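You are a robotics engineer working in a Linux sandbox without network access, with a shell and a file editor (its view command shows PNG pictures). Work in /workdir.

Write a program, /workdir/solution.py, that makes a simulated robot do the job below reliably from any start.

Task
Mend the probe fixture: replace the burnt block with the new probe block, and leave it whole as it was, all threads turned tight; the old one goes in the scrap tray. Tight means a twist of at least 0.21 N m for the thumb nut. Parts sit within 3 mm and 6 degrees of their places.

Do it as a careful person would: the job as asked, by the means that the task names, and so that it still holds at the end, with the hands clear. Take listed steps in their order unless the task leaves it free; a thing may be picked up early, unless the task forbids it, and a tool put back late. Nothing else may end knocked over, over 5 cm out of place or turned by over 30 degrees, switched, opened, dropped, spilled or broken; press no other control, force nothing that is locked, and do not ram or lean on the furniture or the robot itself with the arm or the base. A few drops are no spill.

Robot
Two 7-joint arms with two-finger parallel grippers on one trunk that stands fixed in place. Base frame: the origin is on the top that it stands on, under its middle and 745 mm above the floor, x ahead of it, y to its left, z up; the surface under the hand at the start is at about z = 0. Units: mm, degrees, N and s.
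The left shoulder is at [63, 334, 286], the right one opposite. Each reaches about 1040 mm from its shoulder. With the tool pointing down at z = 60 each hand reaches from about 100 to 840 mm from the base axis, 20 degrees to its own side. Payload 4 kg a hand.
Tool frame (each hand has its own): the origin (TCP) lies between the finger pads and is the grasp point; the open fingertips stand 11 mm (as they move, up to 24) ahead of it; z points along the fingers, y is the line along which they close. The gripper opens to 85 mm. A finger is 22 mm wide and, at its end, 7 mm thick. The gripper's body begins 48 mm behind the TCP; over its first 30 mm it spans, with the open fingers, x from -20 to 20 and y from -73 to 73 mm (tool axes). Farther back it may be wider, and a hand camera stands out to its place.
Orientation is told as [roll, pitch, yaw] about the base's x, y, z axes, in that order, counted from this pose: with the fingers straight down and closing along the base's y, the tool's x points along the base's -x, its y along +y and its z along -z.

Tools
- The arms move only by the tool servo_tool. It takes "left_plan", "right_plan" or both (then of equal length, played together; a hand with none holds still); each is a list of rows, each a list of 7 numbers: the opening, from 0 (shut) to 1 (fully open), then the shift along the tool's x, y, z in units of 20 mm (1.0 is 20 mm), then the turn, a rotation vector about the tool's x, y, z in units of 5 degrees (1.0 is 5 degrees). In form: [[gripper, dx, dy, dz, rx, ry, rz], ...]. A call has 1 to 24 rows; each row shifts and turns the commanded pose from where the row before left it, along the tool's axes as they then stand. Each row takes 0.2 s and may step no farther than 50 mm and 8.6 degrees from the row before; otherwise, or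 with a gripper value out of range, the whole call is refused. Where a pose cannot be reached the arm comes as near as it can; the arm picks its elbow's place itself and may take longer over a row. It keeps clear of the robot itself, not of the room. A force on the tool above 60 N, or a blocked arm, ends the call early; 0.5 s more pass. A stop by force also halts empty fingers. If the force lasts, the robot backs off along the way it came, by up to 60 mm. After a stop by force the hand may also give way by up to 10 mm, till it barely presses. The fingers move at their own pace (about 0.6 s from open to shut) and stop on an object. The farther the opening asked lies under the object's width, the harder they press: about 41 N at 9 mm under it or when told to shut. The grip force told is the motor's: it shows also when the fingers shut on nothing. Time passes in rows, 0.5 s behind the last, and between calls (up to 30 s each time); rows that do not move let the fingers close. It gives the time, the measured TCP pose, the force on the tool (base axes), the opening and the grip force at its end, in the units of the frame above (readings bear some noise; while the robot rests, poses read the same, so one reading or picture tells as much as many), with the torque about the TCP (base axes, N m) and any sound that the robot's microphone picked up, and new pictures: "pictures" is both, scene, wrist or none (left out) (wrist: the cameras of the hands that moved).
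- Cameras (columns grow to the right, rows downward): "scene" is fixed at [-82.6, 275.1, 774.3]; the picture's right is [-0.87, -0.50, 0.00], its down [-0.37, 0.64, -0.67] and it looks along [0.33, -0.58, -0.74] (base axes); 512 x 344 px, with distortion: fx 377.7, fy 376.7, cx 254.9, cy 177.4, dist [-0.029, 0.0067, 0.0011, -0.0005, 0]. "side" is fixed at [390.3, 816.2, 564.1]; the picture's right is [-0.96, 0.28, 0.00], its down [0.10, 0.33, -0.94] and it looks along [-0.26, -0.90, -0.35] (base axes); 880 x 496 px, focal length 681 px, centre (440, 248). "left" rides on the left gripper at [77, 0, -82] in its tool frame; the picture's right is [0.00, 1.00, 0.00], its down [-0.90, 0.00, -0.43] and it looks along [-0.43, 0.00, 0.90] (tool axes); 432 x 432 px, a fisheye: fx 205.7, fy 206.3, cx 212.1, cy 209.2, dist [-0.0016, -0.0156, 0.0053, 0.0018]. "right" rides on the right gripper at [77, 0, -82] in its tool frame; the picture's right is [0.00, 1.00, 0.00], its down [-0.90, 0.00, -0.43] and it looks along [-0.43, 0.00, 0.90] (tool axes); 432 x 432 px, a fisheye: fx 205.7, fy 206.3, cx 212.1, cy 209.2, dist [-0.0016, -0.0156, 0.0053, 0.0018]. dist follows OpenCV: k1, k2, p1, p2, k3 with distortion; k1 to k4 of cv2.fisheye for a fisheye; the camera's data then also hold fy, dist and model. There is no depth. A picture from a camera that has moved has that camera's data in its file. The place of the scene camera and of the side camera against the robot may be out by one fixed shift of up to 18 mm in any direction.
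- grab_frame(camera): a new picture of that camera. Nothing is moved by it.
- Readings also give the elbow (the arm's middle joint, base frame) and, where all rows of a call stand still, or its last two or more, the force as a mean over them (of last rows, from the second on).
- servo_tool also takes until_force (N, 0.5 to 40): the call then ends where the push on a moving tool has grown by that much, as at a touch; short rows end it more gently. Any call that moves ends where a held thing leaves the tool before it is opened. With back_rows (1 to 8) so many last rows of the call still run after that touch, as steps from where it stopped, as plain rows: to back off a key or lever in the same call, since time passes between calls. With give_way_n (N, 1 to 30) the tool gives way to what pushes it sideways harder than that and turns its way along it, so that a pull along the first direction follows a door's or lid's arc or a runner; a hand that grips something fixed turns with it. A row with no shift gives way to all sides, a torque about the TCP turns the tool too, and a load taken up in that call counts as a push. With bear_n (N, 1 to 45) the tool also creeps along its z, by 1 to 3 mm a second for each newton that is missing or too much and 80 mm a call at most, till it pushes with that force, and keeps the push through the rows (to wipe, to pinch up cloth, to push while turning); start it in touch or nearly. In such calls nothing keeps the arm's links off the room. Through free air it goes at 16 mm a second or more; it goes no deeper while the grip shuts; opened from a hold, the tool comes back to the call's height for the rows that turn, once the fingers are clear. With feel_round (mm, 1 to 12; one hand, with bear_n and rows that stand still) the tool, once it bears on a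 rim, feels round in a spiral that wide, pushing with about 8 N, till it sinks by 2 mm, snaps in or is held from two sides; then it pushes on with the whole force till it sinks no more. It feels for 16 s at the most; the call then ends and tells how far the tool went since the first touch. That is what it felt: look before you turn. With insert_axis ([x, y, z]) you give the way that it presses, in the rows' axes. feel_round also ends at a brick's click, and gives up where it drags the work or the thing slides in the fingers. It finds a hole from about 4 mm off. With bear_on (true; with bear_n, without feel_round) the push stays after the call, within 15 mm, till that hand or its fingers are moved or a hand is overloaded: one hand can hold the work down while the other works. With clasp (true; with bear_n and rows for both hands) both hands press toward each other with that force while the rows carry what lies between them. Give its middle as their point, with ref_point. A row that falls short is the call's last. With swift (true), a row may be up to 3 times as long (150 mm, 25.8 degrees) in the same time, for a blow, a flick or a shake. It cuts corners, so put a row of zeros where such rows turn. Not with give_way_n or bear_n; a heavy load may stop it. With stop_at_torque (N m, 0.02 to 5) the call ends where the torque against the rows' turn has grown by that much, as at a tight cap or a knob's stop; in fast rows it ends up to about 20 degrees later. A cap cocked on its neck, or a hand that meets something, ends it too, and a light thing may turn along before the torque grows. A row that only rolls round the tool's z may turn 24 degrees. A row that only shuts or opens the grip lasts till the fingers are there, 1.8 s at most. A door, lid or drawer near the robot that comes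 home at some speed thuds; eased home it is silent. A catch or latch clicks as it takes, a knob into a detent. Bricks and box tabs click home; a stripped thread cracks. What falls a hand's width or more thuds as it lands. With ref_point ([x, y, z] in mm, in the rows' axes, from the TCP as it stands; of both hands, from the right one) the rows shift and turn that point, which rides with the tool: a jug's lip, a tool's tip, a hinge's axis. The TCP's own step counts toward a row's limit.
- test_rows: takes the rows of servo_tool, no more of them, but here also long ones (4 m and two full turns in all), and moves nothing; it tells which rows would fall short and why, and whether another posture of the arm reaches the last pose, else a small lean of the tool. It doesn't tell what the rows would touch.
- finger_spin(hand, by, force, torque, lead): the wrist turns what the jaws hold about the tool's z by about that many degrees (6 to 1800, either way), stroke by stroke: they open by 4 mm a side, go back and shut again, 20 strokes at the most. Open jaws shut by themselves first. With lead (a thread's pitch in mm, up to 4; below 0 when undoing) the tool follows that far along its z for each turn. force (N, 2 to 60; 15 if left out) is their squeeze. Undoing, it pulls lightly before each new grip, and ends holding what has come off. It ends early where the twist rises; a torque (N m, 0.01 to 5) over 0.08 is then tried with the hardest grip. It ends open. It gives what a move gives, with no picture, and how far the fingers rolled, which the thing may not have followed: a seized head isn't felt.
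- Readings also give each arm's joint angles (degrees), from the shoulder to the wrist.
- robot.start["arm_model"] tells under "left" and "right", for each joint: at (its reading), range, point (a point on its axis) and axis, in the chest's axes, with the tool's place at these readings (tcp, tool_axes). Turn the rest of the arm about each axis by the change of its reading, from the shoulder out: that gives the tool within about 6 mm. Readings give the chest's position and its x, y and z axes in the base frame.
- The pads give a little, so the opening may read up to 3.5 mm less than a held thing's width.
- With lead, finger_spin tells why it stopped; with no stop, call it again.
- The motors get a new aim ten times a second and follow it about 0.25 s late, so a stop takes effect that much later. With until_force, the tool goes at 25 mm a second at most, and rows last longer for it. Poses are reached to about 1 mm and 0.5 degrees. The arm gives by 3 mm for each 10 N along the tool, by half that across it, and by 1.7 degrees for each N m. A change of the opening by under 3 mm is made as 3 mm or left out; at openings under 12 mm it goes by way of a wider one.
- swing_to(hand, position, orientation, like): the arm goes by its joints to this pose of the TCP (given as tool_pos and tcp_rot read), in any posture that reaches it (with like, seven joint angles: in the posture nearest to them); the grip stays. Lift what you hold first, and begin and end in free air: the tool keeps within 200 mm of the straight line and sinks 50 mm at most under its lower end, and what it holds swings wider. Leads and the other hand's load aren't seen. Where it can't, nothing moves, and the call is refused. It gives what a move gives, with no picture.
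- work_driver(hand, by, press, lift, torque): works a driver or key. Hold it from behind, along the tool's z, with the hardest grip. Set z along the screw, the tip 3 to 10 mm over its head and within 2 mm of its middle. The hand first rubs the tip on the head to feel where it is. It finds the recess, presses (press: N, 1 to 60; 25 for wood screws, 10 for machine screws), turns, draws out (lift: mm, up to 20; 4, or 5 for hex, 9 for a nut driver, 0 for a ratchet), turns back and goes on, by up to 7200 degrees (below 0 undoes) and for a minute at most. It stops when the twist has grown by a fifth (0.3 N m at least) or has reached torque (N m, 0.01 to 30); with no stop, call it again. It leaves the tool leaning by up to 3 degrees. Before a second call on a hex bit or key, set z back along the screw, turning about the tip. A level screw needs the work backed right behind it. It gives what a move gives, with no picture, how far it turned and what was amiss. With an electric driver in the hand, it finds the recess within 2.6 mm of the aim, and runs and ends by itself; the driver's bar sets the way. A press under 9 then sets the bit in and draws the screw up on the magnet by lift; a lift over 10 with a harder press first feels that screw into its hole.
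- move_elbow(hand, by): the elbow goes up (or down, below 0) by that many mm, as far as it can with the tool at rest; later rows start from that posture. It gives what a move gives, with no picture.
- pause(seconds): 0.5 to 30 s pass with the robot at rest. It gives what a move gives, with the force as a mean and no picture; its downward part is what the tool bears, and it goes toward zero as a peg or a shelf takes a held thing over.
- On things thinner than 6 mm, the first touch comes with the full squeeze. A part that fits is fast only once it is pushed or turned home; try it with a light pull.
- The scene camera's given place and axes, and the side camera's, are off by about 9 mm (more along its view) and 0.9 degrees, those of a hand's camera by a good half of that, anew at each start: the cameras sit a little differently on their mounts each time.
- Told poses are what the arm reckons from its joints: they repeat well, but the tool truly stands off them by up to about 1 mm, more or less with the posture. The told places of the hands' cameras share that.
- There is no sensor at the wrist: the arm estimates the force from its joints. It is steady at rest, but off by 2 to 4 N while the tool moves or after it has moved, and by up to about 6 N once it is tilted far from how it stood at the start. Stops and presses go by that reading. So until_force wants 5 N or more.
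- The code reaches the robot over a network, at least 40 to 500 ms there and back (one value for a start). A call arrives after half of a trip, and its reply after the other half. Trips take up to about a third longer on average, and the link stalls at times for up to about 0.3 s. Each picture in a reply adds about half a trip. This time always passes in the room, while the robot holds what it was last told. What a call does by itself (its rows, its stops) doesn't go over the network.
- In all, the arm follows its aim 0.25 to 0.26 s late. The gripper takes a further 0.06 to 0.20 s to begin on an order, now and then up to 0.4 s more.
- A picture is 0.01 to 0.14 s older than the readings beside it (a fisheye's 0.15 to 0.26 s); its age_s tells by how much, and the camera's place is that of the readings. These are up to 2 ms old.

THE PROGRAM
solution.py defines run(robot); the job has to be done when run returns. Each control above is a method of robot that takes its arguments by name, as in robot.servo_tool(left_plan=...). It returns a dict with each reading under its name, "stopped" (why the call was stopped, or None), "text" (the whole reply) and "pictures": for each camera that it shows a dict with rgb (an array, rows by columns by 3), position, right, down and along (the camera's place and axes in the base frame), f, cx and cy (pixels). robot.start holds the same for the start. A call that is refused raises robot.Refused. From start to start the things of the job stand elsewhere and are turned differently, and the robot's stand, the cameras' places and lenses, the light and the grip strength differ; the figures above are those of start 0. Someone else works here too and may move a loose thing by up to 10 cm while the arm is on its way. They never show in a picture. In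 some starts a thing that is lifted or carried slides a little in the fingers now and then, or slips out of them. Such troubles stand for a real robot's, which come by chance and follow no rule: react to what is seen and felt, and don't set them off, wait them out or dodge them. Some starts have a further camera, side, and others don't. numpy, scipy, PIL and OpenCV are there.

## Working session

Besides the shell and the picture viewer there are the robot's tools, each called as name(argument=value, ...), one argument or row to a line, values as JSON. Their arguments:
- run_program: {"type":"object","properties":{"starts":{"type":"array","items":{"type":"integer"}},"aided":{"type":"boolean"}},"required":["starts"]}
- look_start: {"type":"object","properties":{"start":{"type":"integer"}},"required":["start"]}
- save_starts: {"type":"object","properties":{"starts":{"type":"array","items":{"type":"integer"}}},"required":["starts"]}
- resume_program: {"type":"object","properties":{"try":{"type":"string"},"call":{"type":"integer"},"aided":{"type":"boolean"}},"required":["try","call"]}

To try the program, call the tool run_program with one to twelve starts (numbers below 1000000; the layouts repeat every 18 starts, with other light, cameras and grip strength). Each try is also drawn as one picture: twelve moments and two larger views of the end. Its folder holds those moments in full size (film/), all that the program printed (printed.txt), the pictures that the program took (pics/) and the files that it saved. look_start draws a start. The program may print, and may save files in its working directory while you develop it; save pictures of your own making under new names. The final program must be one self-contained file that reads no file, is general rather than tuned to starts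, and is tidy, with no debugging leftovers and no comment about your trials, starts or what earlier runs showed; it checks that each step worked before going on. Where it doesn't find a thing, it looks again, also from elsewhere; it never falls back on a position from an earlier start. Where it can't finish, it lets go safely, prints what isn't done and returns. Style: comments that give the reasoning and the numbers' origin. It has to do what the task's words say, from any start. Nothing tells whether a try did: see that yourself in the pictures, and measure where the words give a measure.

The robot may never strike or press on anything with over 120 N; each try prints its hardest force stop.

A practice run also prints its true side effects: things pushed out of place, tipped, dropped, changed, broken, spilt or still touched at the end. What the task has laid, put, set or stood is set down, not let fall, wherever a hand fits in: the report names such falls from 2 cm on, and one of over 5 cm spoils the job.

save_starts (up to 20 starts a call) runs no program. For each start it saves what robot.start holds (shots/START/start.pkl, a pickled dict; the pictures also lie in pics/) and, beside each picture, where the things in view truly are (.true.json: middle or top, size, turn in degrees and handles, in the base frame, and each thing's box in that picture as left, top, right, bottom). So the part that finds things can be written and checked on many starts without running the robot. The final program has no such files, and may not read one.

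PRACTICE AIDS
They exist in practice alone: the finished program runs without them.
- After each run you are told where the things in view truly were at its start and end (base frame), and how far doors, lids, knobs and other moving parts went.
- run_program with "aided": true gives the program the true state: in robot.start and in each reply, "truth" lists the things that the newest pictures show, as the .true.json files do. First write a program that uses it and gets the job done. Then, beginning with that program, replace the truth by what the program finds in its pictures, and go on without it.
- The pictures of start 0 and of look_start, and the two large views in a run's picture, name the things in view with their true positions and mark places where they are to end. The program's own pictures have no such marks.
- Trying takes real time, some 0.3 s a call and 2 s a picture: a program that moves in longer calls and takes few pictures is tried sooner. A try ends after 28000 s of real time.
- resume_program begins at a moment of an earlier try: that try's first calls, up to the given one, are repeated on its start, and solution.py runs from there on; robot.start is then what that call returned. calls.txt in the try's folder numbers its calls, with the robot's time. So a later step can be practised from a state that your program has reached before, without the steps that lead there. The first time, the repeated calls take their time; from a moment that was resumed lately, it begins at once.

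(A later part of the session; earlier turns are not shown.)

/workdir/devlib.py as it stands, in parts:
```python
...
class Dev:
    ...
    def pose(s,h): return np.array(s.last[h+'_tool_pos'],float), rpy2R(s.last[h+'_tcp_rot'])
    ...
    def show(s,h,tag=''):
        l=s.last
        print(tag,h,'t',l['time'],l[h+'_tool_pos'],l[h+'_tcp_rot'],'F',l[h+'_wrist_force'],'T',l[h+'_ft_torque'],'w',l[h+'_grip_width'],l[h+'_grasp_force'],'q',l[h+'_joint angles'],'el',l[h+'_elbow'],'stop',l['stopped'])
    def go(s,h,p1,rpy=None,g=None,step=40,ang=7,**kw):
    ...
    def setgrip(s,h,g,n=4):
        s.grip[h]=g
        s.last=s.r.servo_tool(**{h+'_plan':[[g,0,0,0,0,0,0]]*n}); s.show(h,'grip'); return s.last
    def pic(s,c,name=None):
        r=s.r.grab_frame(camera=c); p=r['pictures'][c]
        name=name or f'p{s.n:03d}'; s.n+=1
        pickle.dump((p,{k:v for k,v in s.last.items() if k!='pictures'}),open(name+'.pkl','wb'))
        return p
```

```bash
cd /workdir; ls -R runs/002_start0 | head -120; cat runs/002_start0/printed.txt | head -30; cat runs/002_start0/calls.txt
```

```text
runs/002_start0:
calls.txt
film
film.png
p000.pkl
p001.pkl
p002.pkl
p003.pkl
p004.pkl
p005.pkl
p006.pkl
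p007.pkl
p008.pkl
p009.pkl
pics
printed.txt
solution.py

runs/002_start0/film:
00_0s.png
01_0s.png
02_7s.png
03_7s.png
04_7s.png
05_13s.png
06_13s.png
07_17s.png
08_17s.png
09_17s.png
10_17s.png
11_17s.png

runs/002_start0/pics:
000_left.json
000_left.png
000_right.json
000_right.png
000_scene.json
000_scene.png
000_side.json
000_side.png
003_left.json
003_left.png
005_left.json
005_left.png
008_left.json
008_left.png
010_left.json
010_left.png
012_left.json
012_left.png
014_left.json
014_left.png
018_left.json
018_left.png
020_left.json
020_left.png
021_side.json
021_side.png
022_scene.json
022_scene.png
/workdir/runs/002_start0 ['Refused', 'start']
go left t 1.8 [249.8, -23.7, 370.9] [0.0, -0.2, 0.0] F [-0.1, 1.1, 2.0] T [-0.3, 0.16, 0.0] w 85.2 0.2 q [47.3, 13.0, -18.9, 80.6, 4.4, 87.0, 114.0] el [127.0, 266.0, 696.1] stop None
time: 1.8
left_tool_pos: [249.8, -23.7, 370.9]
left_tcp_rot: [0.0, -0.2, 0.0]
left_wrist_force: [-0.1, 1.1, 2.0]
left_ft_torque: [-0.3, 0.16, 0.0]
left_grip_width: 85.2
left_grasp_force: 0.2
left_joint angles: [47.3, 13.0, -18.9, 80.6, 4.4, 87.0, 114.0]
left_elbow: [127.0, 266.0, 696.1]
right_tool_pos: [424.9, -469.1, 302.3]
right_tcp_rot: [0.0, 0.0, 0.0]
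right_wrist_force: [0.0, 0.0, 0.0]
right_ft_torque: [0.01, 0.0, 0.0]
right_grip_width: 85.2
right_grasp_force: 0.1
right_joint angles: [15.1, 14.4, 46.3, 94.9, -10.7, 75.4, -146.9]
right_elbow: [167.1, -309.0, 692.0]
left joints allow a turn about the tool's z of: [60.0, -300.0]
chest position: [0.1, -0.1, 285.8]
chest axes: [[1.0, 0.0, 0.0], [0.0, 1.0, 0.0], [0.0, 0.0, 1.0]]
['stopped', 'text', 'time', 'left_tool_pos', 'left_tcp_rot', 'left_wrist_force', 'left_ft_torque', 'left_grip_width', 'left_grasp_force', 'left_joint angles', 'left_elbow', 'right_tool_pos', 'right_tcp_rot', 'right_wrist_force', 'right_ft_torque', 'right_grip_width', 'right_grasp_force', 'right_joint angles', 'right_elbow', "left joints allow a turn about the tool's z of", 'chest position', 'chest axes', 'pictures']
go left t 3.4 [249.6, -61.1, 200.4] [0.1, 0.0, 0.0] F [0.3, -0.3, -0.9] T [-0.16, -0.03, 0.07] w 85.2 0.0 q [51.8, 24.5, -17.2, 97.4, 8.2, 59.5, 108.2] el [171.1, 197.9, 669.0] stop None
go left t 4.6 [189.9, -60.3, 99.3] [0.1, -0.1, 0.0] F [0.8, -0.4, -1.8] T [-0.09, 0.06, -0.13] w 85.2 0.1 q [61.1, 31.1, -14.6, 109.8, 11.7, 40.6, 97.3] el [169.1, 144.2, 646.9] stop None
go left t 6.7 [190.0, -99.6, 201.0] [-0.4, -0.2, -45.0] F [0.7, -1.2, 0.2] T [0.01, 0.13, -0.1] w 85.2 0.0 q [51.9, 28.2, -31.0, 94.7, 15.9, 61.3, 137.4] el [186.0, 180.1, 658.1] stop None
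go left t 8.8 [177.2, -199.6, 178.9] [0.1, 0.3, -90.2] F [0.1, -0.6, -1.0] T [-0.09, -0.08, -0.01] w 85.2 0.2 q [56.8, 44.0, -39.9, 75.6, 28.2, 70.6, 172.1] el [223.9, 91.9, 591.9] stop None
go left t 10.2 [176.6, -264.7, 129.1] [0.0, 0.2, -90.0] F [-0.6, 0.0, -1.3] T [-0.17, -0.09, -0.07] w 85.2 0.0 q [62.8, 54.5, -37.3, 62.9, 31.3, 72.1, 172.6] el [221.1, 30.0, 534.0] stop None
go left t 11.3 [177.3, -203.2, 100.7] [-0.2, -0.3, -89.9] F [-0.6, -1.7, -1.1] T [0.31, -0.06, -0.12] w 85.2 0.1 q [57.1, 49.5, -38.0, 81.1, 32.3, 60.2, 168.6] el [237.9, 66.9, 561.8] stop None
go left t 12.6 [176.8, -202.7, 200.4] [0.2, -0.1, -90.0] F [-2.3, -1.9, -2.4] T [0.23, -0.24, -0.13] w 85.2 0.0 q [56.8, 42.8, -40.5, 73.4, 27.7, 73.2, 172.6] el [221.1, 96.9, 596.9] stop None
1 1.8 s servo_tool
2 3.4 s servo_tool
3 3.4 s grab_frame
4 4.6 s servo_tool
5 4.7 s grab_frame
6 6.7 s servo_tool
7 6.8 s grab_frame
8 8.8 s servo_tool
9 8.9 s grab_frame
10 10.2 s servo_tool
11 10.3 s grab_frame
12 11.3 s servo_tool
13 11.4 s grab_frame
14 12.6 s servo_tool
15 15.0 s servo_tool
16 15.1 s grab_frame
17 16.8 s servo_tool
18 16.8 s grab_frame
19 16.9 s grab_frame
20 17.1 s grab_frame
```

View /workdir/runs/002_start0/film.png

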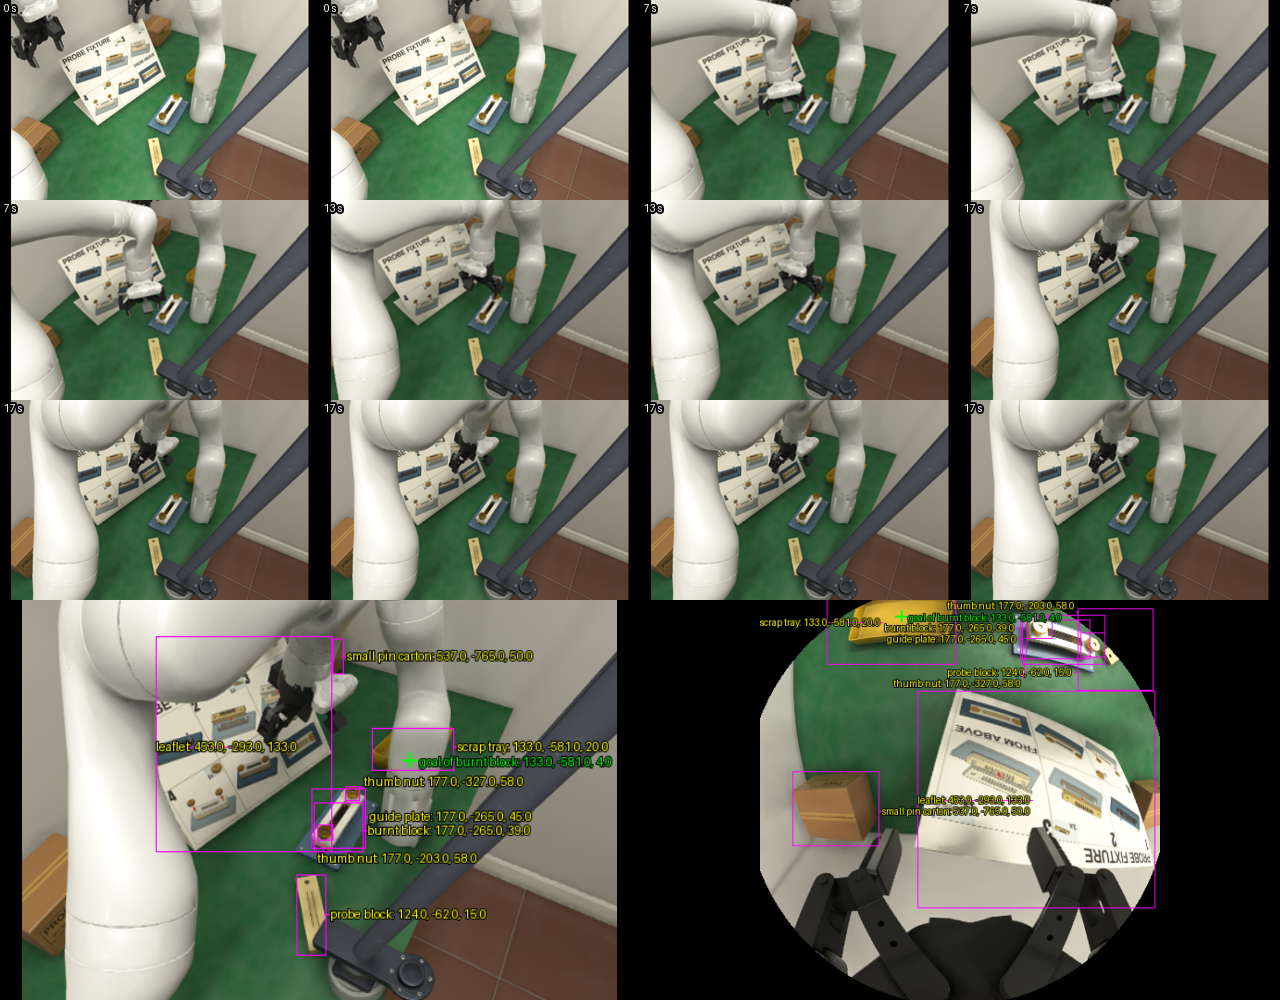

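```bash
cd /workdir; cat > mont.py <<'E'
import sys
from PIL import Image, ImageDraw
out=sys.argv[1]; cols=int(sys.argv[2]); sc=float(sys.argv[3]); fs=sys.argv[4:]
ims=[Image.open(f).convert('RGB') for f in fs]
ims=[i.resize((int(i.width*sc),int(i.height*sc)),Image.LANCZOS) for i in ims]
w=max(i.width for i in ims); h=max(i.height for i in ims)
W=Image.new('RGB',(w*cols,h*((len(ims)+cols-1)//cols)))
for k,i in enumerate(ims):
    W.paste(i,(w*(k%cols),h*(k//cols))); ImageDraw.Draw(W).text((w*(k%cols)+2,h*(k//cols)+2),'/'.join(fs[k].split('/')[-3:]).replace('/pics',''),fill=(255,0,255))
W.save(out)
E
cd runs/002_start0/pics; python3 ../../../mont.py /workdir/pics/a.png 2 1.8 003_left.png 005_left.png 008_left.png 010_left.png;  python3 ../../../mont.py /workdir/pics/b.png 2 1.8 012_left.png 014_left.png 018_left.png 020_left.png
```

```text
(no output)
```

View /workdir/pics/a.png

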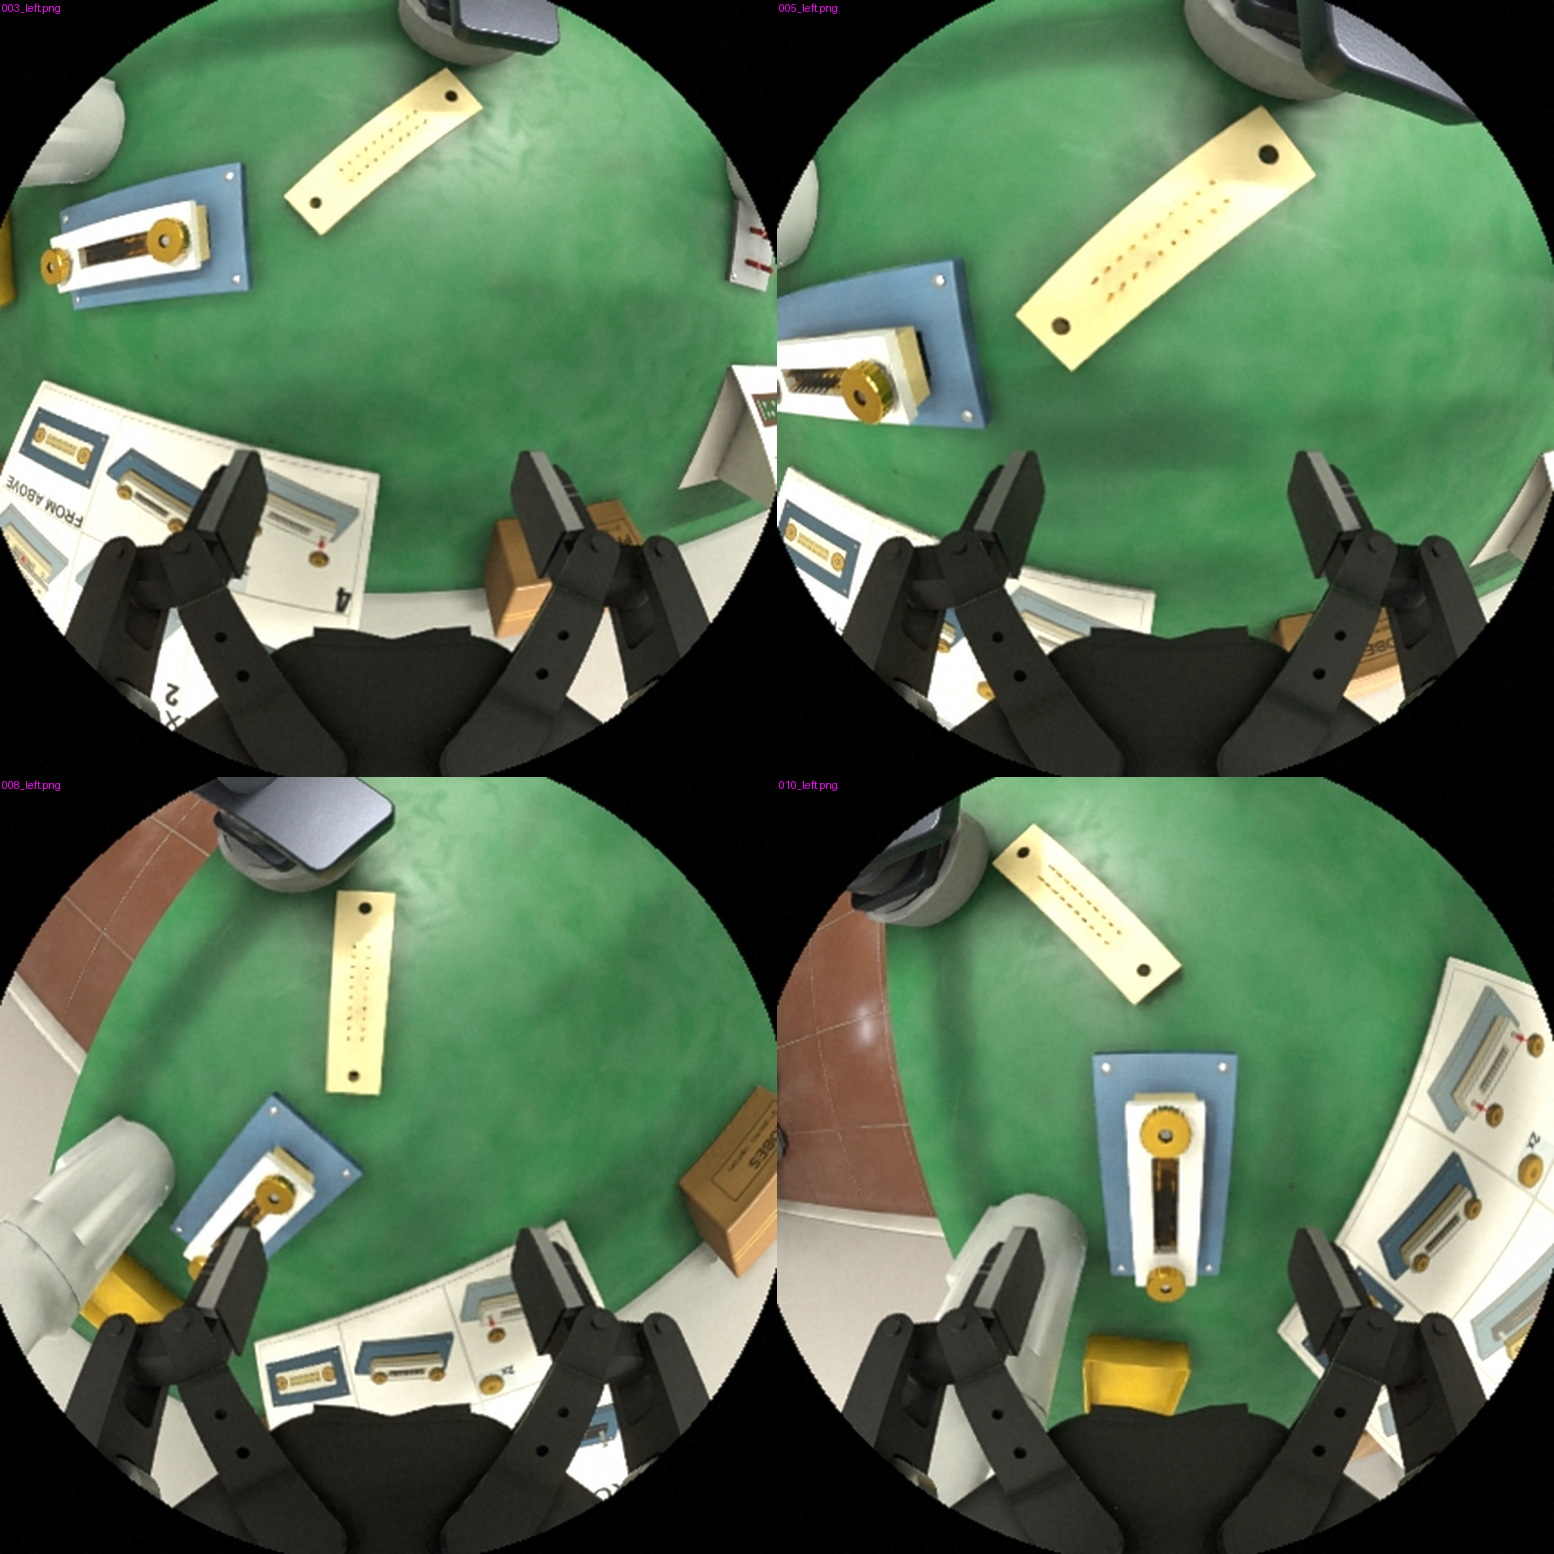

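View /workdir/pics/b.png

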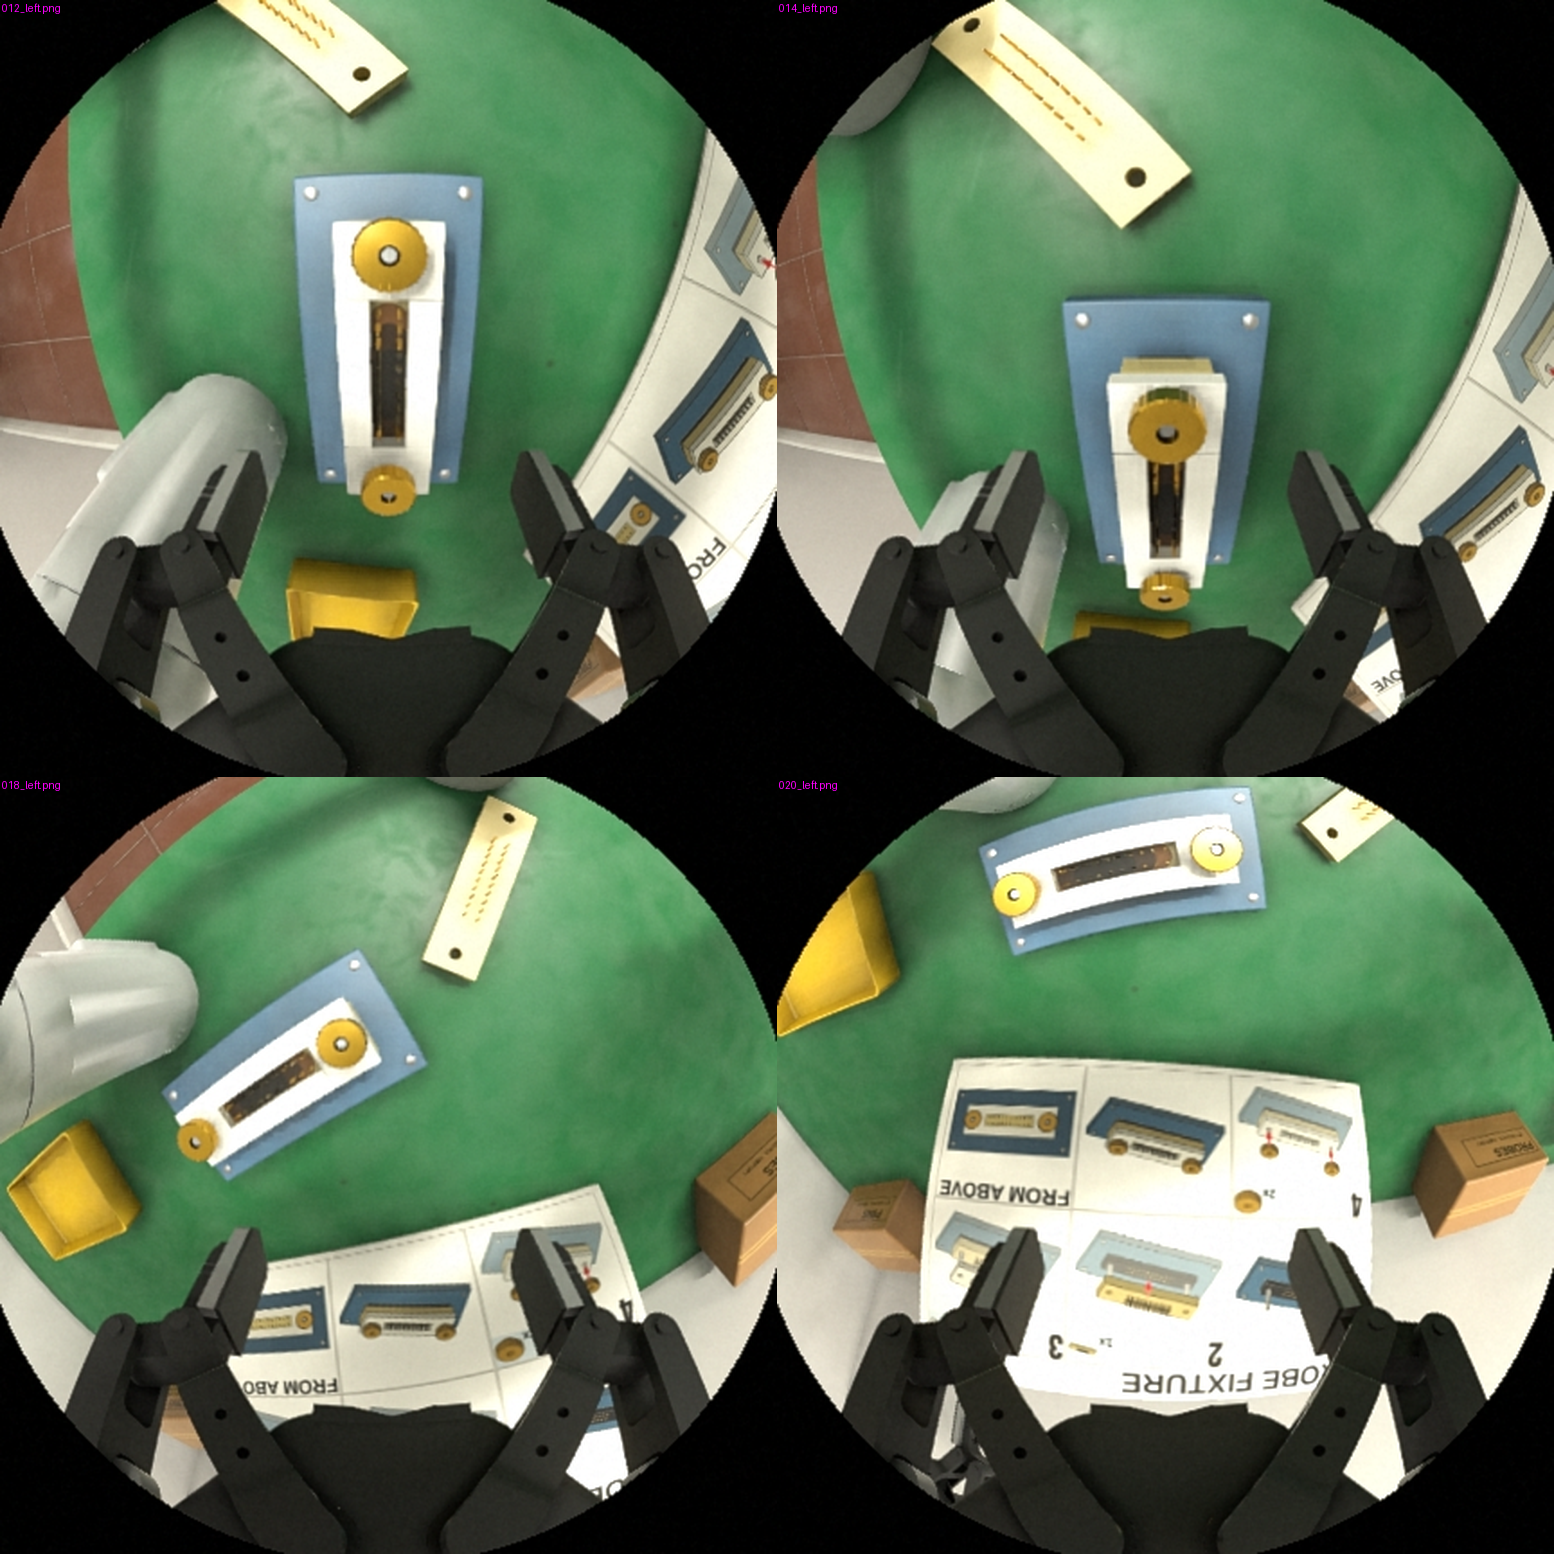

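```bash
cd /workdir; cat > solution.py <<'E'
import sys; sys.path.insert(0,'/workdir')
from devlib import *
def run(robot):
    d=Dev(robot)
    h='left'
    r=robot.test_rows(right_plan=[[1,5,-10,0,0,0,0]]); print(r['text']); print({k:v for k,v in r.items() if k not in('text','pictures')})
    d.go('right',[250,-700,320],[0,0,-40])
    d.go(h,[250,-24,371],[0,0,20])
    d.go(h,[177,-203,200],[0,0,60],g=0.6)
    d.go(h,[177,-203,100],[0,0,60]); d.pic(h)
    d.go(h,[177,-203,63],step=10); d.pic(h)
    d.setgrip(h,0.25); d.pic(h)
    for i in range(6):
        d.last=r=robot.finger_spin(hand=h,by=-360,force=25,lead=-1.25,torque=1.0); d.show(h); print(r['text'].split('chest')[0] if i==0 else '', {k:v for k,v in r.items() if not k.startswith(('left_','right_','text','chest'))})
        p=d.pic(h); d.pic('side')
        if r['left_grip_width']<33: break
E
```

```text
(no output)
```

run_program(
  starts=[0],
  aided=true,
)

```text
start 0: the program ran to its end; ended at 228 s after 28 calls; force stops 0; side effects: none; picture: runs/003_start0/film.png
truly, at the start (base frame, mm): probe block middle [124.0, -62.0, 15.0], turned -50.0 degrees; guide plate middle [177.0, -265.0, 45.0], turned -90.0 degrees; thumb nut middle [177.0, -203.0, 58.0], turned -90.0 degrees; thumb nut middle [177.0, -327.0, 58.0], turned -90.0 degrees; burnt block middle [177.0, -265.0, 39.0], turned -90.0 degrees; scrap tray top [133.0, -581.0, 4.0], turned -98.0 degrees; leaflet middle [453.0, -293.0, 133.0], turned -104.0 degrees; small probe carton middle [547.0, 155.0, 50.0], turned -86.0 degrees; small pin carton middle [537.0, -765.0, 50.0], turned -89.0 degrees; scrap tray middle [133.0, -581.0, 20.0], turned -98.0 degrees
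truly, at the end (base frame, mm): probe block middle [124.0, -62.0, 15.0], turned -50.0 degrees; guide plate middle [177.0, -265.0, 45.0], turned -90.0 degrees; thumb nut middle [177.0, -203.0, 65.0], turned -87.0 degrees; thumb nut middle [177.0, -327.0, 58.0], turned -90.0 degrees; burnt block middle [177.0, -265.0, 39.0], turned -90.0 degrees; scrap tray top [133.0, -581.0, 4.0], turned -98.0 degrees; leaflet middle [453.0, -293.0, 133.0], turned -104.0 degrees; scrap tray middle [133.0, -581.0, 20.0], turned -98.0 degrees; small pin carton middle [537.0, -765.0, 50.0], turned -89.0 degrees
': -90.0, 'tilt': 0, 'foot_top_z': [40.0, 50.0]}, {'name': 'thumb nut', 'centre': [177.0, -203.0, 64.0], 'size': [30.0, 30.0, 16.0], 'yaw': -88.0, 'tilt': 0, 'foot_top_z': [56.0, 72.0]}, {'name': 'thumb nut', 'centre': [177.0, -327.0, 58.0], 'size': [30.0, 30.0, 16.0], 'yaw': -90.0, 'tilt': 0, 'foot_top_z': [50.0, 66.0]}, {'name': 'burnt block', 'centre': [177.0, -265.0, 39.0], 'size': [150.0, 40.0, 30.0], 'yaw': -90.0, 'tilt': 0, 'foot_top_z': [24.0, 54.0]}, {'name': 'scrap tray', 'top': [133.0, -581.0, 4.0], 'size': [188.0, 108.0], 'yaw': -98.0}, {'name': 'leaflet', 'centre': [453.0, -293.0, 133.0], 'size': [420.0, 193.0, 265.0], 'yaw': -104.0, 'tilt': 0, 'foot_top_z': [0.0, 265.0]}, {'name': 'scrap tray', 'centre': [133.0, -581.0, 20.0], 'size': [200.0, 120.0, 40.0], 'yaw': -98.0, 'tilt': 0, 'foot_top_z': [0.0, 40.0]}, {'name': 'small pin carton', 'centre': [537.0, -765.0, 50.0], 'size': [180.0, 130.0, 100.0], 'yaw': -89.0, 'tilt': 0, 'foot_top_z': [0.0, 100.0]}], 'pictures': {}}
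 left t 227.5 [177.0, -202.2, 81.0] [0.9, 0.3, -121.3] F [-0.9, -1.2, -1.1] T [-0.07, -0.18, -0.04] w 44.4 0.1 q [89.8, 45.6, 20.6, 84.1, -17.3, 53.0, -123.2] el [67.1, 28.1, 578.9] stop None
 {'stopped': None, 'time': 227.5, 'fingers rolled': -360.0, 'strokes': 3, 'truth': [{'name': 'probe block', 'centre': [124.0, -62.0, 15.0], 'size': [150.0, 40.0, 30.0], 'yaw': -50.0, 'tilt': 0, 'foot_top_z': [0.0, 30.0]}, {'name': 'guide plate', 'centre': [177.0, -265.0, 45.0], 'size': [150.0, 48.0, 10.0], 'yaw': -90.0, 'tilt': 0, 'foot_top_z': [40.0, 50.0]}, {'name': 'thumb nut', 'centre': [177.0, -203.0, 65.0], 'size': [30.0, 30.0, 16.0], 'yaw': -87.0, 'tilt': 0, 'foot_top_z': [57.0, 73.0]}, {'name': 'thumb nut', 'centre': [177.0, -327.0, 58.0], 'size': [30.0, 30.0, 16.0], 'yaw': -90.0, 'tilt': 0, 'foot_top_z': [50.0, 66.0]}, {'name': 'burnt block', 'centre': [177.0, -265.0, 39.0], 'size': [150.0, 40.0, 30.0], 'yaw': -90.0, 'tilt': 0, 'foot_top_z': [24.0, 54.0]}, {'name': 'scrap tray', 'top': [133.0, -581.0, 4.0], 'size': [188.0, 108.0], 'yaw': -98.0}, {'name': 'leaflet', 'centre': [453.0, -293.0, 133.0], 'size': [420.0, 193.0, 265.0], 'yaw': -104.0, 'tilt': 0, 'foot_top_z': [0.0, 265.0]}, {'name': 'scrap tray', 'centre': [133.0, -581.0, 20.0], 'size': [200.0, 120.0, 40.0], 'yaw': -98.0, 'tilt': 0, 'foot_top_z': [0.0, 40.0]}, {'name': 'small pin carton', 'centre': [537.0, -765.0, 50.0], 'size': [180.0, 130.0, 100.0], 'yaw': -89.0, 'tilt': 0, 'foot_top_z': [0.0, 100.0]}], 'pictures': {}}
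```

```bash
cd /workdir; ls runs; sed -e "s/'truth': \[.*\], 'pictures'/TRUTH/" runs/003_start0/printed.txt | cut -c1-420; grep -o "'thumb nut', 'centre': \[177.0, -20[0-9.]*, [0-9.]*\], 'size': [^y]*yaw': [-0-9.]*" runs/003_start0/printed.txt
```

```text
002_start0
003_start0
every row is in reach
{'stopped': None, 'every row is in reach': '', 'truth': [{'name': 'probe block', 'centre': [124.0, -62.0, 15.0], 'size': [150.0, 40.0, 30.0], 'yaw': -50.0, 'tilt': 0, 'foot_top_z': [0.0, 30.0]}, {'name': 'guide plate', 'centre': [177.0, -265.0, 45.0], 'size': [150.0, 48.0, 10.0], 'yaw': -90.0, 'tilt': 0, 'foot_top_z': [40.0, 50.0]}, {'name': 'thumb nut', 'centre': [177.0, -203.0, 58.0], 'size': [30.0, 30.0, 16.0], 'y
go right t 3.0 [250.3, -699.5, 320.1] [0.1, -0.1, -40.1] F [-0.3, 0.0, -0.6] T [0.23, 0.07, -0.1] w 85.2 0.1 q [-20.5, 20.9, 60.9, 88.2, -18.5, 81.7, -137.7] el [202.0, -392.2, 676.9] stop None
go left t 4.9 [249.3, -24.8, 371.4] [-0.1, 0.0, 20.1] F [-0.5, 0.4, -1.3] T [-0.24, -0.09, -0.14] w 85.2 0.0 q [50.1, 12.8, -15.2, 80.6, 3.4, 87.0, 94.7] el [123.1, 263.9, 697.0] stop None
go left t 7.0 [177.2, -202.5, 199.2] [0.0, -0.3, 60.0] F [-0.5, -2.4, 1.2] T [0.19, 0.01, -0.13] w 51.2 0.0 q [73.4, 37.4, -7.5, 73.9, 5.0, 69.3, 38.8] el [138.0, 87.0, 621.1] stop None
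go left t 8.2 [176.4, -203.6, 99.9] [0.1, 0.2, 59.9] F [1.7, -1.7, 0.2] T [0.15, 0.23, 0.04] w 51.2 0.0 q [73.9, 43.7, -6.2, 81.8, 5.0, 54.6, 38.8] el [146.0, 51.9, 590.0] stop None
go left t 9.8 [177.4, -203.9, 70.2] [-0.1, 0.4, 60.0] F [-1.4, 3.1, 13.0] T [-0.05, -0.19, -0.03] w 52.4 3.7 q [73.8, 46.1, -6.2, 83.4, 5.4, 50.3, 38.5] el [149.9, 41.1, 578.0] stop None
grip left t 11.9 [176.0, -204.2, 73.5] [0.0, 0.5, 59.9] F [-2.6, 3.5, 16.0] T [0.17, -0.15, -0.08] w 30.0 32.7 q [73.8, 45.9, -6.3, 83.2, 5.4, 50.8, 38.6] el [149.0, 41.8, 578.8] stop None
 left t 40.2 [176.8, -202.8, 75.0] [0.4, -0.5, -120.4] F [1.2, -0.2, -3.8] T [-0.09, 0.08, -0.06] w 44.8 0.1 q [96.0, 48.1, 32.9, 84.9, -29.6, 55.1, -114.5] el [32.9, 14.9, 563.8] stop None
time: 40.2
left_tool_pos: [176.8, -202.8, 75.0]
left_tcp_rot: [0.4, -0.5, -120.4]
left_wrist_force: [1.2, -0.2, -3.8]
left_mean force: [1.32, -0.38, -3.77]
left_ft_torque: [-0.09, 0.08, -0.06]
left_grip_width: 44.8
left_grasp_force: 0.1
left_joint angles: [96.0, 48.1, 32.9, 84.9, -29.6, 55.1, -114.5]
left_elbow: [32.9, 14.9, 563.8]
right_tool_pos: [250.6, -699.2, 319.7]
right_tcp_rot: [0.1, -0.1, -40.1]
right_wrist_force: [0.4, -0.7, -0.4]
right_mean force: [0.33, -0.75, -0.32]
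right_ft_torque: [0.24, 0.04, -0.03]
right_grip_width: 85.2
right_grasp_force: 0.1
right_joint angles: [-20.4, 20.9, 60.9, 88.3, -18.5, 81.7, -137.7]
right_elbow: [202.0, -392.2, 676.9]
 {'stopped': None, 'time': 40.2, 'fingers rolled': -360.0, 'strokes': 3, TRUTH: {}}
 left t 77.8 [176.9, -202.6, 76.6] [0.9, -0.6, -121.0] F [-0.3, 0.2, -0.3] T [-0.18, 0.01, 0.06] w 44.8 0.3 q [93.1, 46.6, 27.0, 85.2, -24.2, 53.0, -118.0] el [50.2, 22.9, 572.9] stop None
 {'stopped': None, 'time': 77.8, 'fingers rolled': -360.0, 'strokes': 3, TRUTH: {}}
 left t 115.3 [176.6, -202.8, 77.3] [1.2, -0.5, -121.1] F [1.7, -0.5, -0.3] T [-0.1, 0.3, -0.18] w 44.8 0.1 q [91.6, 45.9, 23.9, 85.3, -21.1, 52.1, -120.3] el [57.9, 26.1, 577.0] stop None
 {'stopped': None, 'time': 115.3, 'fingers rolled': -360.0, 'strokes': 3, TRUTH: {}}
 left t 152.4 [176.7, -202.4, 79.0] [1.1, -0.2, -121.4] F [0.3, -1.5, 1.4] T [0.08, 0.04, 0.05] w 44.8 0.0 q [90.6, 45.7, 22.1, 84.9, -19.2, 52.2, -121.5] el [63.2, 27.1, 578.1] stop None
 {'stopped': None, 'time': 152.4, 'fingers rolled': -360.0, 'strokes': 3, TRUTH: {}}
 left t 190.0 [176.7, -202.5, 80.1] [0.9, 0.0, -121.8] F [0.8, -1.2, -0.5] T [0.08, 0.1, 0.08] w 44.8 0.1 q [89.9, 45.6, 21.0, 84.5, -18.0, 52.5, -122.1] el [66.1, 27.9, 578.8] stop None
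 {'stopped': None, 'time': 190.0, 'fingers rolled': -360.0, 'strokes': 3, TRUTH: {}}
 left t 227.5 [177.0, -202.2, 81.0] [0.9, 0.3, -121.3] F [-0.9, -1.2, -1.1] T [-0.07, -0.18, -0.04] w 44.4 0.1 q [89.8, 45.6, 20.6, 84.1, -17.3, 53.0, -123.2] el [67.1, 28.1, 578.9] stop None
 {'stopped': None, 'time': 227.5, 'fingers rolled': -360.0, 'strokes': 3, TRUTH: {}}
'thumb nut', 'centre': [177.0, -203.0, 58.0], 'size': [30.0, 30.0, 16.0], 'yaw': -90.0
'thumb nut', 'centre': [177.0, -203.0, 59.0], 'size': [30.0, 30.0, 16.0], 'yaw': -90.0
'thumb nut', 'centre': [177.0, -203.0, 60.0], 'size': [30.0, 30.0, 16.0], 'yaw': -91.0
'thumb nut', 'centre': [177.0, -203.0, 62.0], 'size': [30.0, 30.0, 16.0], 'yaw': -90.0
'thumb nut', 'centre': [177.0, -203.0, 63.0], 'size': [30.0, 30.0, 16.0], 'yaw': -89.0
'thumb nut', 'centre': [177.0, -203.0, 64.0], 'size': [30.0, 30.0, 16.0], 'yaw': -88.0
'thumb nut', 'centre': [177.0, -203.0, 65.0], 'size': [30.0, 30.0, 16.0], 'yaw': -87.0
```

View /workdir/runs/003_start0/film.png

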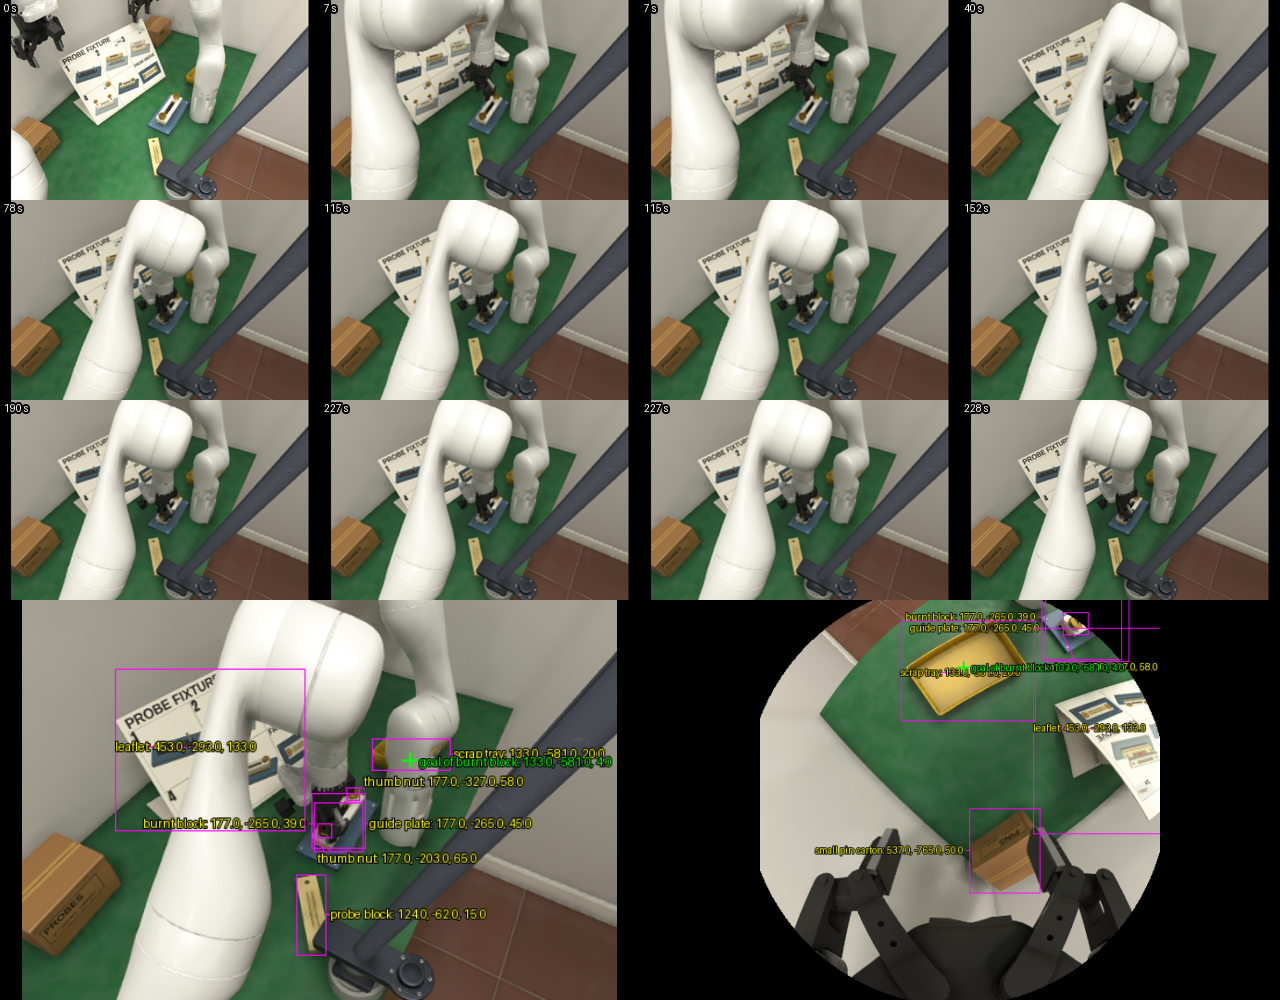

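```bash
cd /workdir; cat runs/003_start0/calls.txt | tail -8; cat >> devlib.py <<'E'
def brief(r): return {k:v for k,v in r.items() if not k.startswith(('left_','right_','text','chest','truth','pictures'))}
def tr(r,*names):
    return [(t['name'],t['centre'],t['yaw'],t['tilt']) for t in r.get('truth',[]) if 'centre' in t and any(n in t['name'] for n in names)]
E
cat > solution.py <<'E'
import sys; sys.path.insert(0,'/workdir')
from devlib import *
def run(robot):
    d=Dev(robot)
    h='left'
    for i in range(8):
        d.last=r=robot.finger_spin(hand=h,by=-360,force=25,lead=-1.25); d.show(h); print(brief(r),tr(r,'nut'))
        if r['left_grip_width']<33: break
    print(r['text'])
    d.pic(h); d.pic('side')
    d.grip[h]=0.25
    p,R=d.pose(h)
    d.go(h,p+[0,0,30]); d.pic(h); d.pic('side'); print(tr(robot.grab_frame(camera='side'),'nut'))
    d.go(h,[177,-170,120],[0,0,-90]); d.pic(h); d.pic('side')
E
```

```text
21 152.4 s grab_frame
22 152.6 s grab_frame
23 190.0 s finger_spin
24 190.1 s grab_frame
25 190.2 s grab_frame
26 227.5 s finger_spin
27 227.6 s grab_frame
28 227.7 s grab_frame
```

resume_program(
  try="003_start0",
  call=26,
  aided=true,
)

```text
start 0: the program ran to its end; ended at 352 s after 12 calls; force stops 0; side effects: pf nut is still touched; picture: runs/004_start0/film.png
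truly, at the start (base frame, mm): probe block middle [124.0, -62.0, 15.0], turned -50.0 degrees; guide plate middle [177.0, -265.0, 45.0], turned -90.0 degrees; thumb nut middle [177.0, -203.0, 58.0], turned -90.0 degrees; thumb nut middle [177.0, -327.0, 58.0], turned -90.0 degrees; burnt block middle [177.0, -265.0, 39.0], turned -90.0 degrees; scrap tray top [133.0, -581.0, 4.0], turned -98.0 degrees; leaflet middle [453.0, -293.0, 133.0], turned -104.0 degrees; small probe carton middle [547.0, 155.0, 50.0], turned -86.0 degrees; small pin carton middle [537.0, -765.0, 50.0], turned -89.0 degrees; scrap tray middle [133.0, -581.0, 20.0], turned -98.0 degrees
truly, at the end (base frame, mm): probe block middle [124.0, -62.0, 15.0], turned -50.0 degrees; guide plate middle [177.0, -265.0, 45.0], turned -90.0 degrees; thumb nut middle [178.0, -168.0, 103.0], turned -176.0 degrees; thumb nut middle [177.0, -327.0, 58.0], turned -90.0 degrees; burnt block middle [177.0, -265.0, 39.0], turned -90.0 degrees; scrap tray top [133.0, -581.0, 4.0], turned -98.0 degrees; leaflet middle [453.0, -293.0, 133.0], turned -104.0 degrees; scrap tray middle [133.0, -581.0, 20.0], turned -98.0 degrees; small pin carton middle [537.0, -765.0, 50.0], turned -89.0 degrees
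 left t 273.8 [176.9, -202.2, 81.8] [1.1, 0.4, -123.1] F [-0.7, -0.3, 1.0] T [0.04, 0.01, -0.06] w 44.8 0.2 q [89.5, 45.4, 19.9, 84.2, -16.4, 52.8, -122.2] el [68.0, 28.9, 580.0] stop None
{'stopped': None, 'time': 273.8, 'fingers rolled': -360.0, 'strokes': 5} [('thumb nut', [177.0, -203.0, 65.0], 146.0, 0), ('thumb nut', [177.0, -327.0, 58.0], -90.0, 0)]
 left t 320.4 [176.7, -202.6, 82.2] [0.2, 0.9, -126.6] F [-1.0, 0.1, -1.6] T [-0.13, -0.14, -0.1] w 44.8 0.0 q [88.4, 45.8, 18.5, 82.8, -15.2, 54.3, -119.6] el [73.9, 27.0, 578.1] stop None
{'stopped': None, 'time': 320.4, 'fingers rolled': -360.0, 'strokes': 4} [('thumb nut', [177.0, -203.0, 65.0], 146.0, 0), ('thumb nut', [177.0, -327.0, 58.0], -90.0, 0)]
 left t 349.5 [176.7, -205.4, 87.6] [0.8, 0.6, -77.3] F [1.0, -1.1, -2.2] T [0.24, 0.08, -0.05] w 29.6 41.2 q [95.1, 47.5, 31.0, 82.2, -25.6, 58.0, -161.3] el [37.9, 18.1, 566.9] stop it has come off its thread and is still held
{'stopped': 'it has come off its thread and is still held', 'time': 349.5, 'fingers rolled': -231.0, 'strokes': 3} [('thumb nut', [177.0, -203.0, 71.0], -163.0, 1), ('thumb nut', [177.0, -327.0, 58.0], -90.0, 0)]
time: 349.5
left_tool_pos: [176.7, -205.4, 87.6]
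left_tcp_rot: [0.8, 0.6, -77.3]
left_wrist_force: [1.0, -1.1, -2.2]
left_ft_torque: [0.24, 0.08, -0.05]
left_grip_width: 29.6
left_grasp_force: 41.2
left_joint angles: [95.1, 47.5, 31.0, 82.2, -25.6, 58.0, -161.3]
left_elbow: [37.9, 18.1, 566.9]
right_tool_pos: [250.3, -699.3, 319.6]
right_tcp_rot: [0.1, -0.1, -40.1]
right_wrist_force: [0.7, -0.9, 0.0]
right_ft_torque: [0.26, 0.07, -0.04]
right_grip_width: 85.2
right_grasp_force: 0.0
right_joint angles: [-20.4, 20.9, 60.9, 88.3, -18.5, 81.7, -137.7]
right_elbow: [202.0, -391.9, 676.9]
chest position: [0.1, -0.1, 285.8]
chest axes: [[1.0, 0.0, 0.0], [0.0, 1.0, 0.0], [0.0, 0.0, 1.0]]
fingers rolled: -231.0
strokes: 3
stopped: it has come off its thread and is still held
go left t 350.5 [176.9, -205.3, 118.0] [0.8, 0.5, -77.2] F [0.2, -1.1, -2.4] T [0.21, -0.14, -0.17] w 29.6 40.8 q [95.5, 45.2, 32.0, 80.5, -24.3, 61.8, -162.3] el [37.1, 29.9, 580.0] stop None
[('thumb nut', [177.0, -203.0, 101.0], -163.0, 1), ('thumb nut', [177.0, -327.0, 58.0], -90.0, 0)]
go left t 351.9 [177.4, -170.3, 120.0] [-0.2, 0.1, -89.9] F [-1.5, -2.1, -1.2] T [0.16, -0.38, 0.01] w 29.6 40.7 q [93.6, 40.3, 28.5, 88.7, -21.9, 56.7, -148.8] el [49.1, 56.1, 604.9] stop None
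```

```bash
cd /workdir; ls runs/004_start0/pics; cd runs/004_start0/pics; python3 ../../../mont.py /workdir/pics/a.png 3 1.2 $(ls *left.png | tail -3) ../../003_start0/pics/00[6-9]_left.png ../../003_start0/pics/01[0-3]_left.png; python3 -c "
from PIL import Image
import glob
fs=sorted(glob.glob('*side.png'))[-3:]
W=Image.new('RGB',(1500,600))
for i,f in enumerate(fs): W.paste(Image.open(f).crop((345,230,445,350)).resize((500,600),Image.LANCZOS),(500*i,0))
W.save('/workdir/pics/b.png')"
```

```text
041_left.json
041_left.png
042_side.json
042_side.png
044_left.json
044_left.png
045_side.json
045_side.png
046_side.json
046_side.png
048_left.json
048_left.png
049_side.json
049_side.png
```

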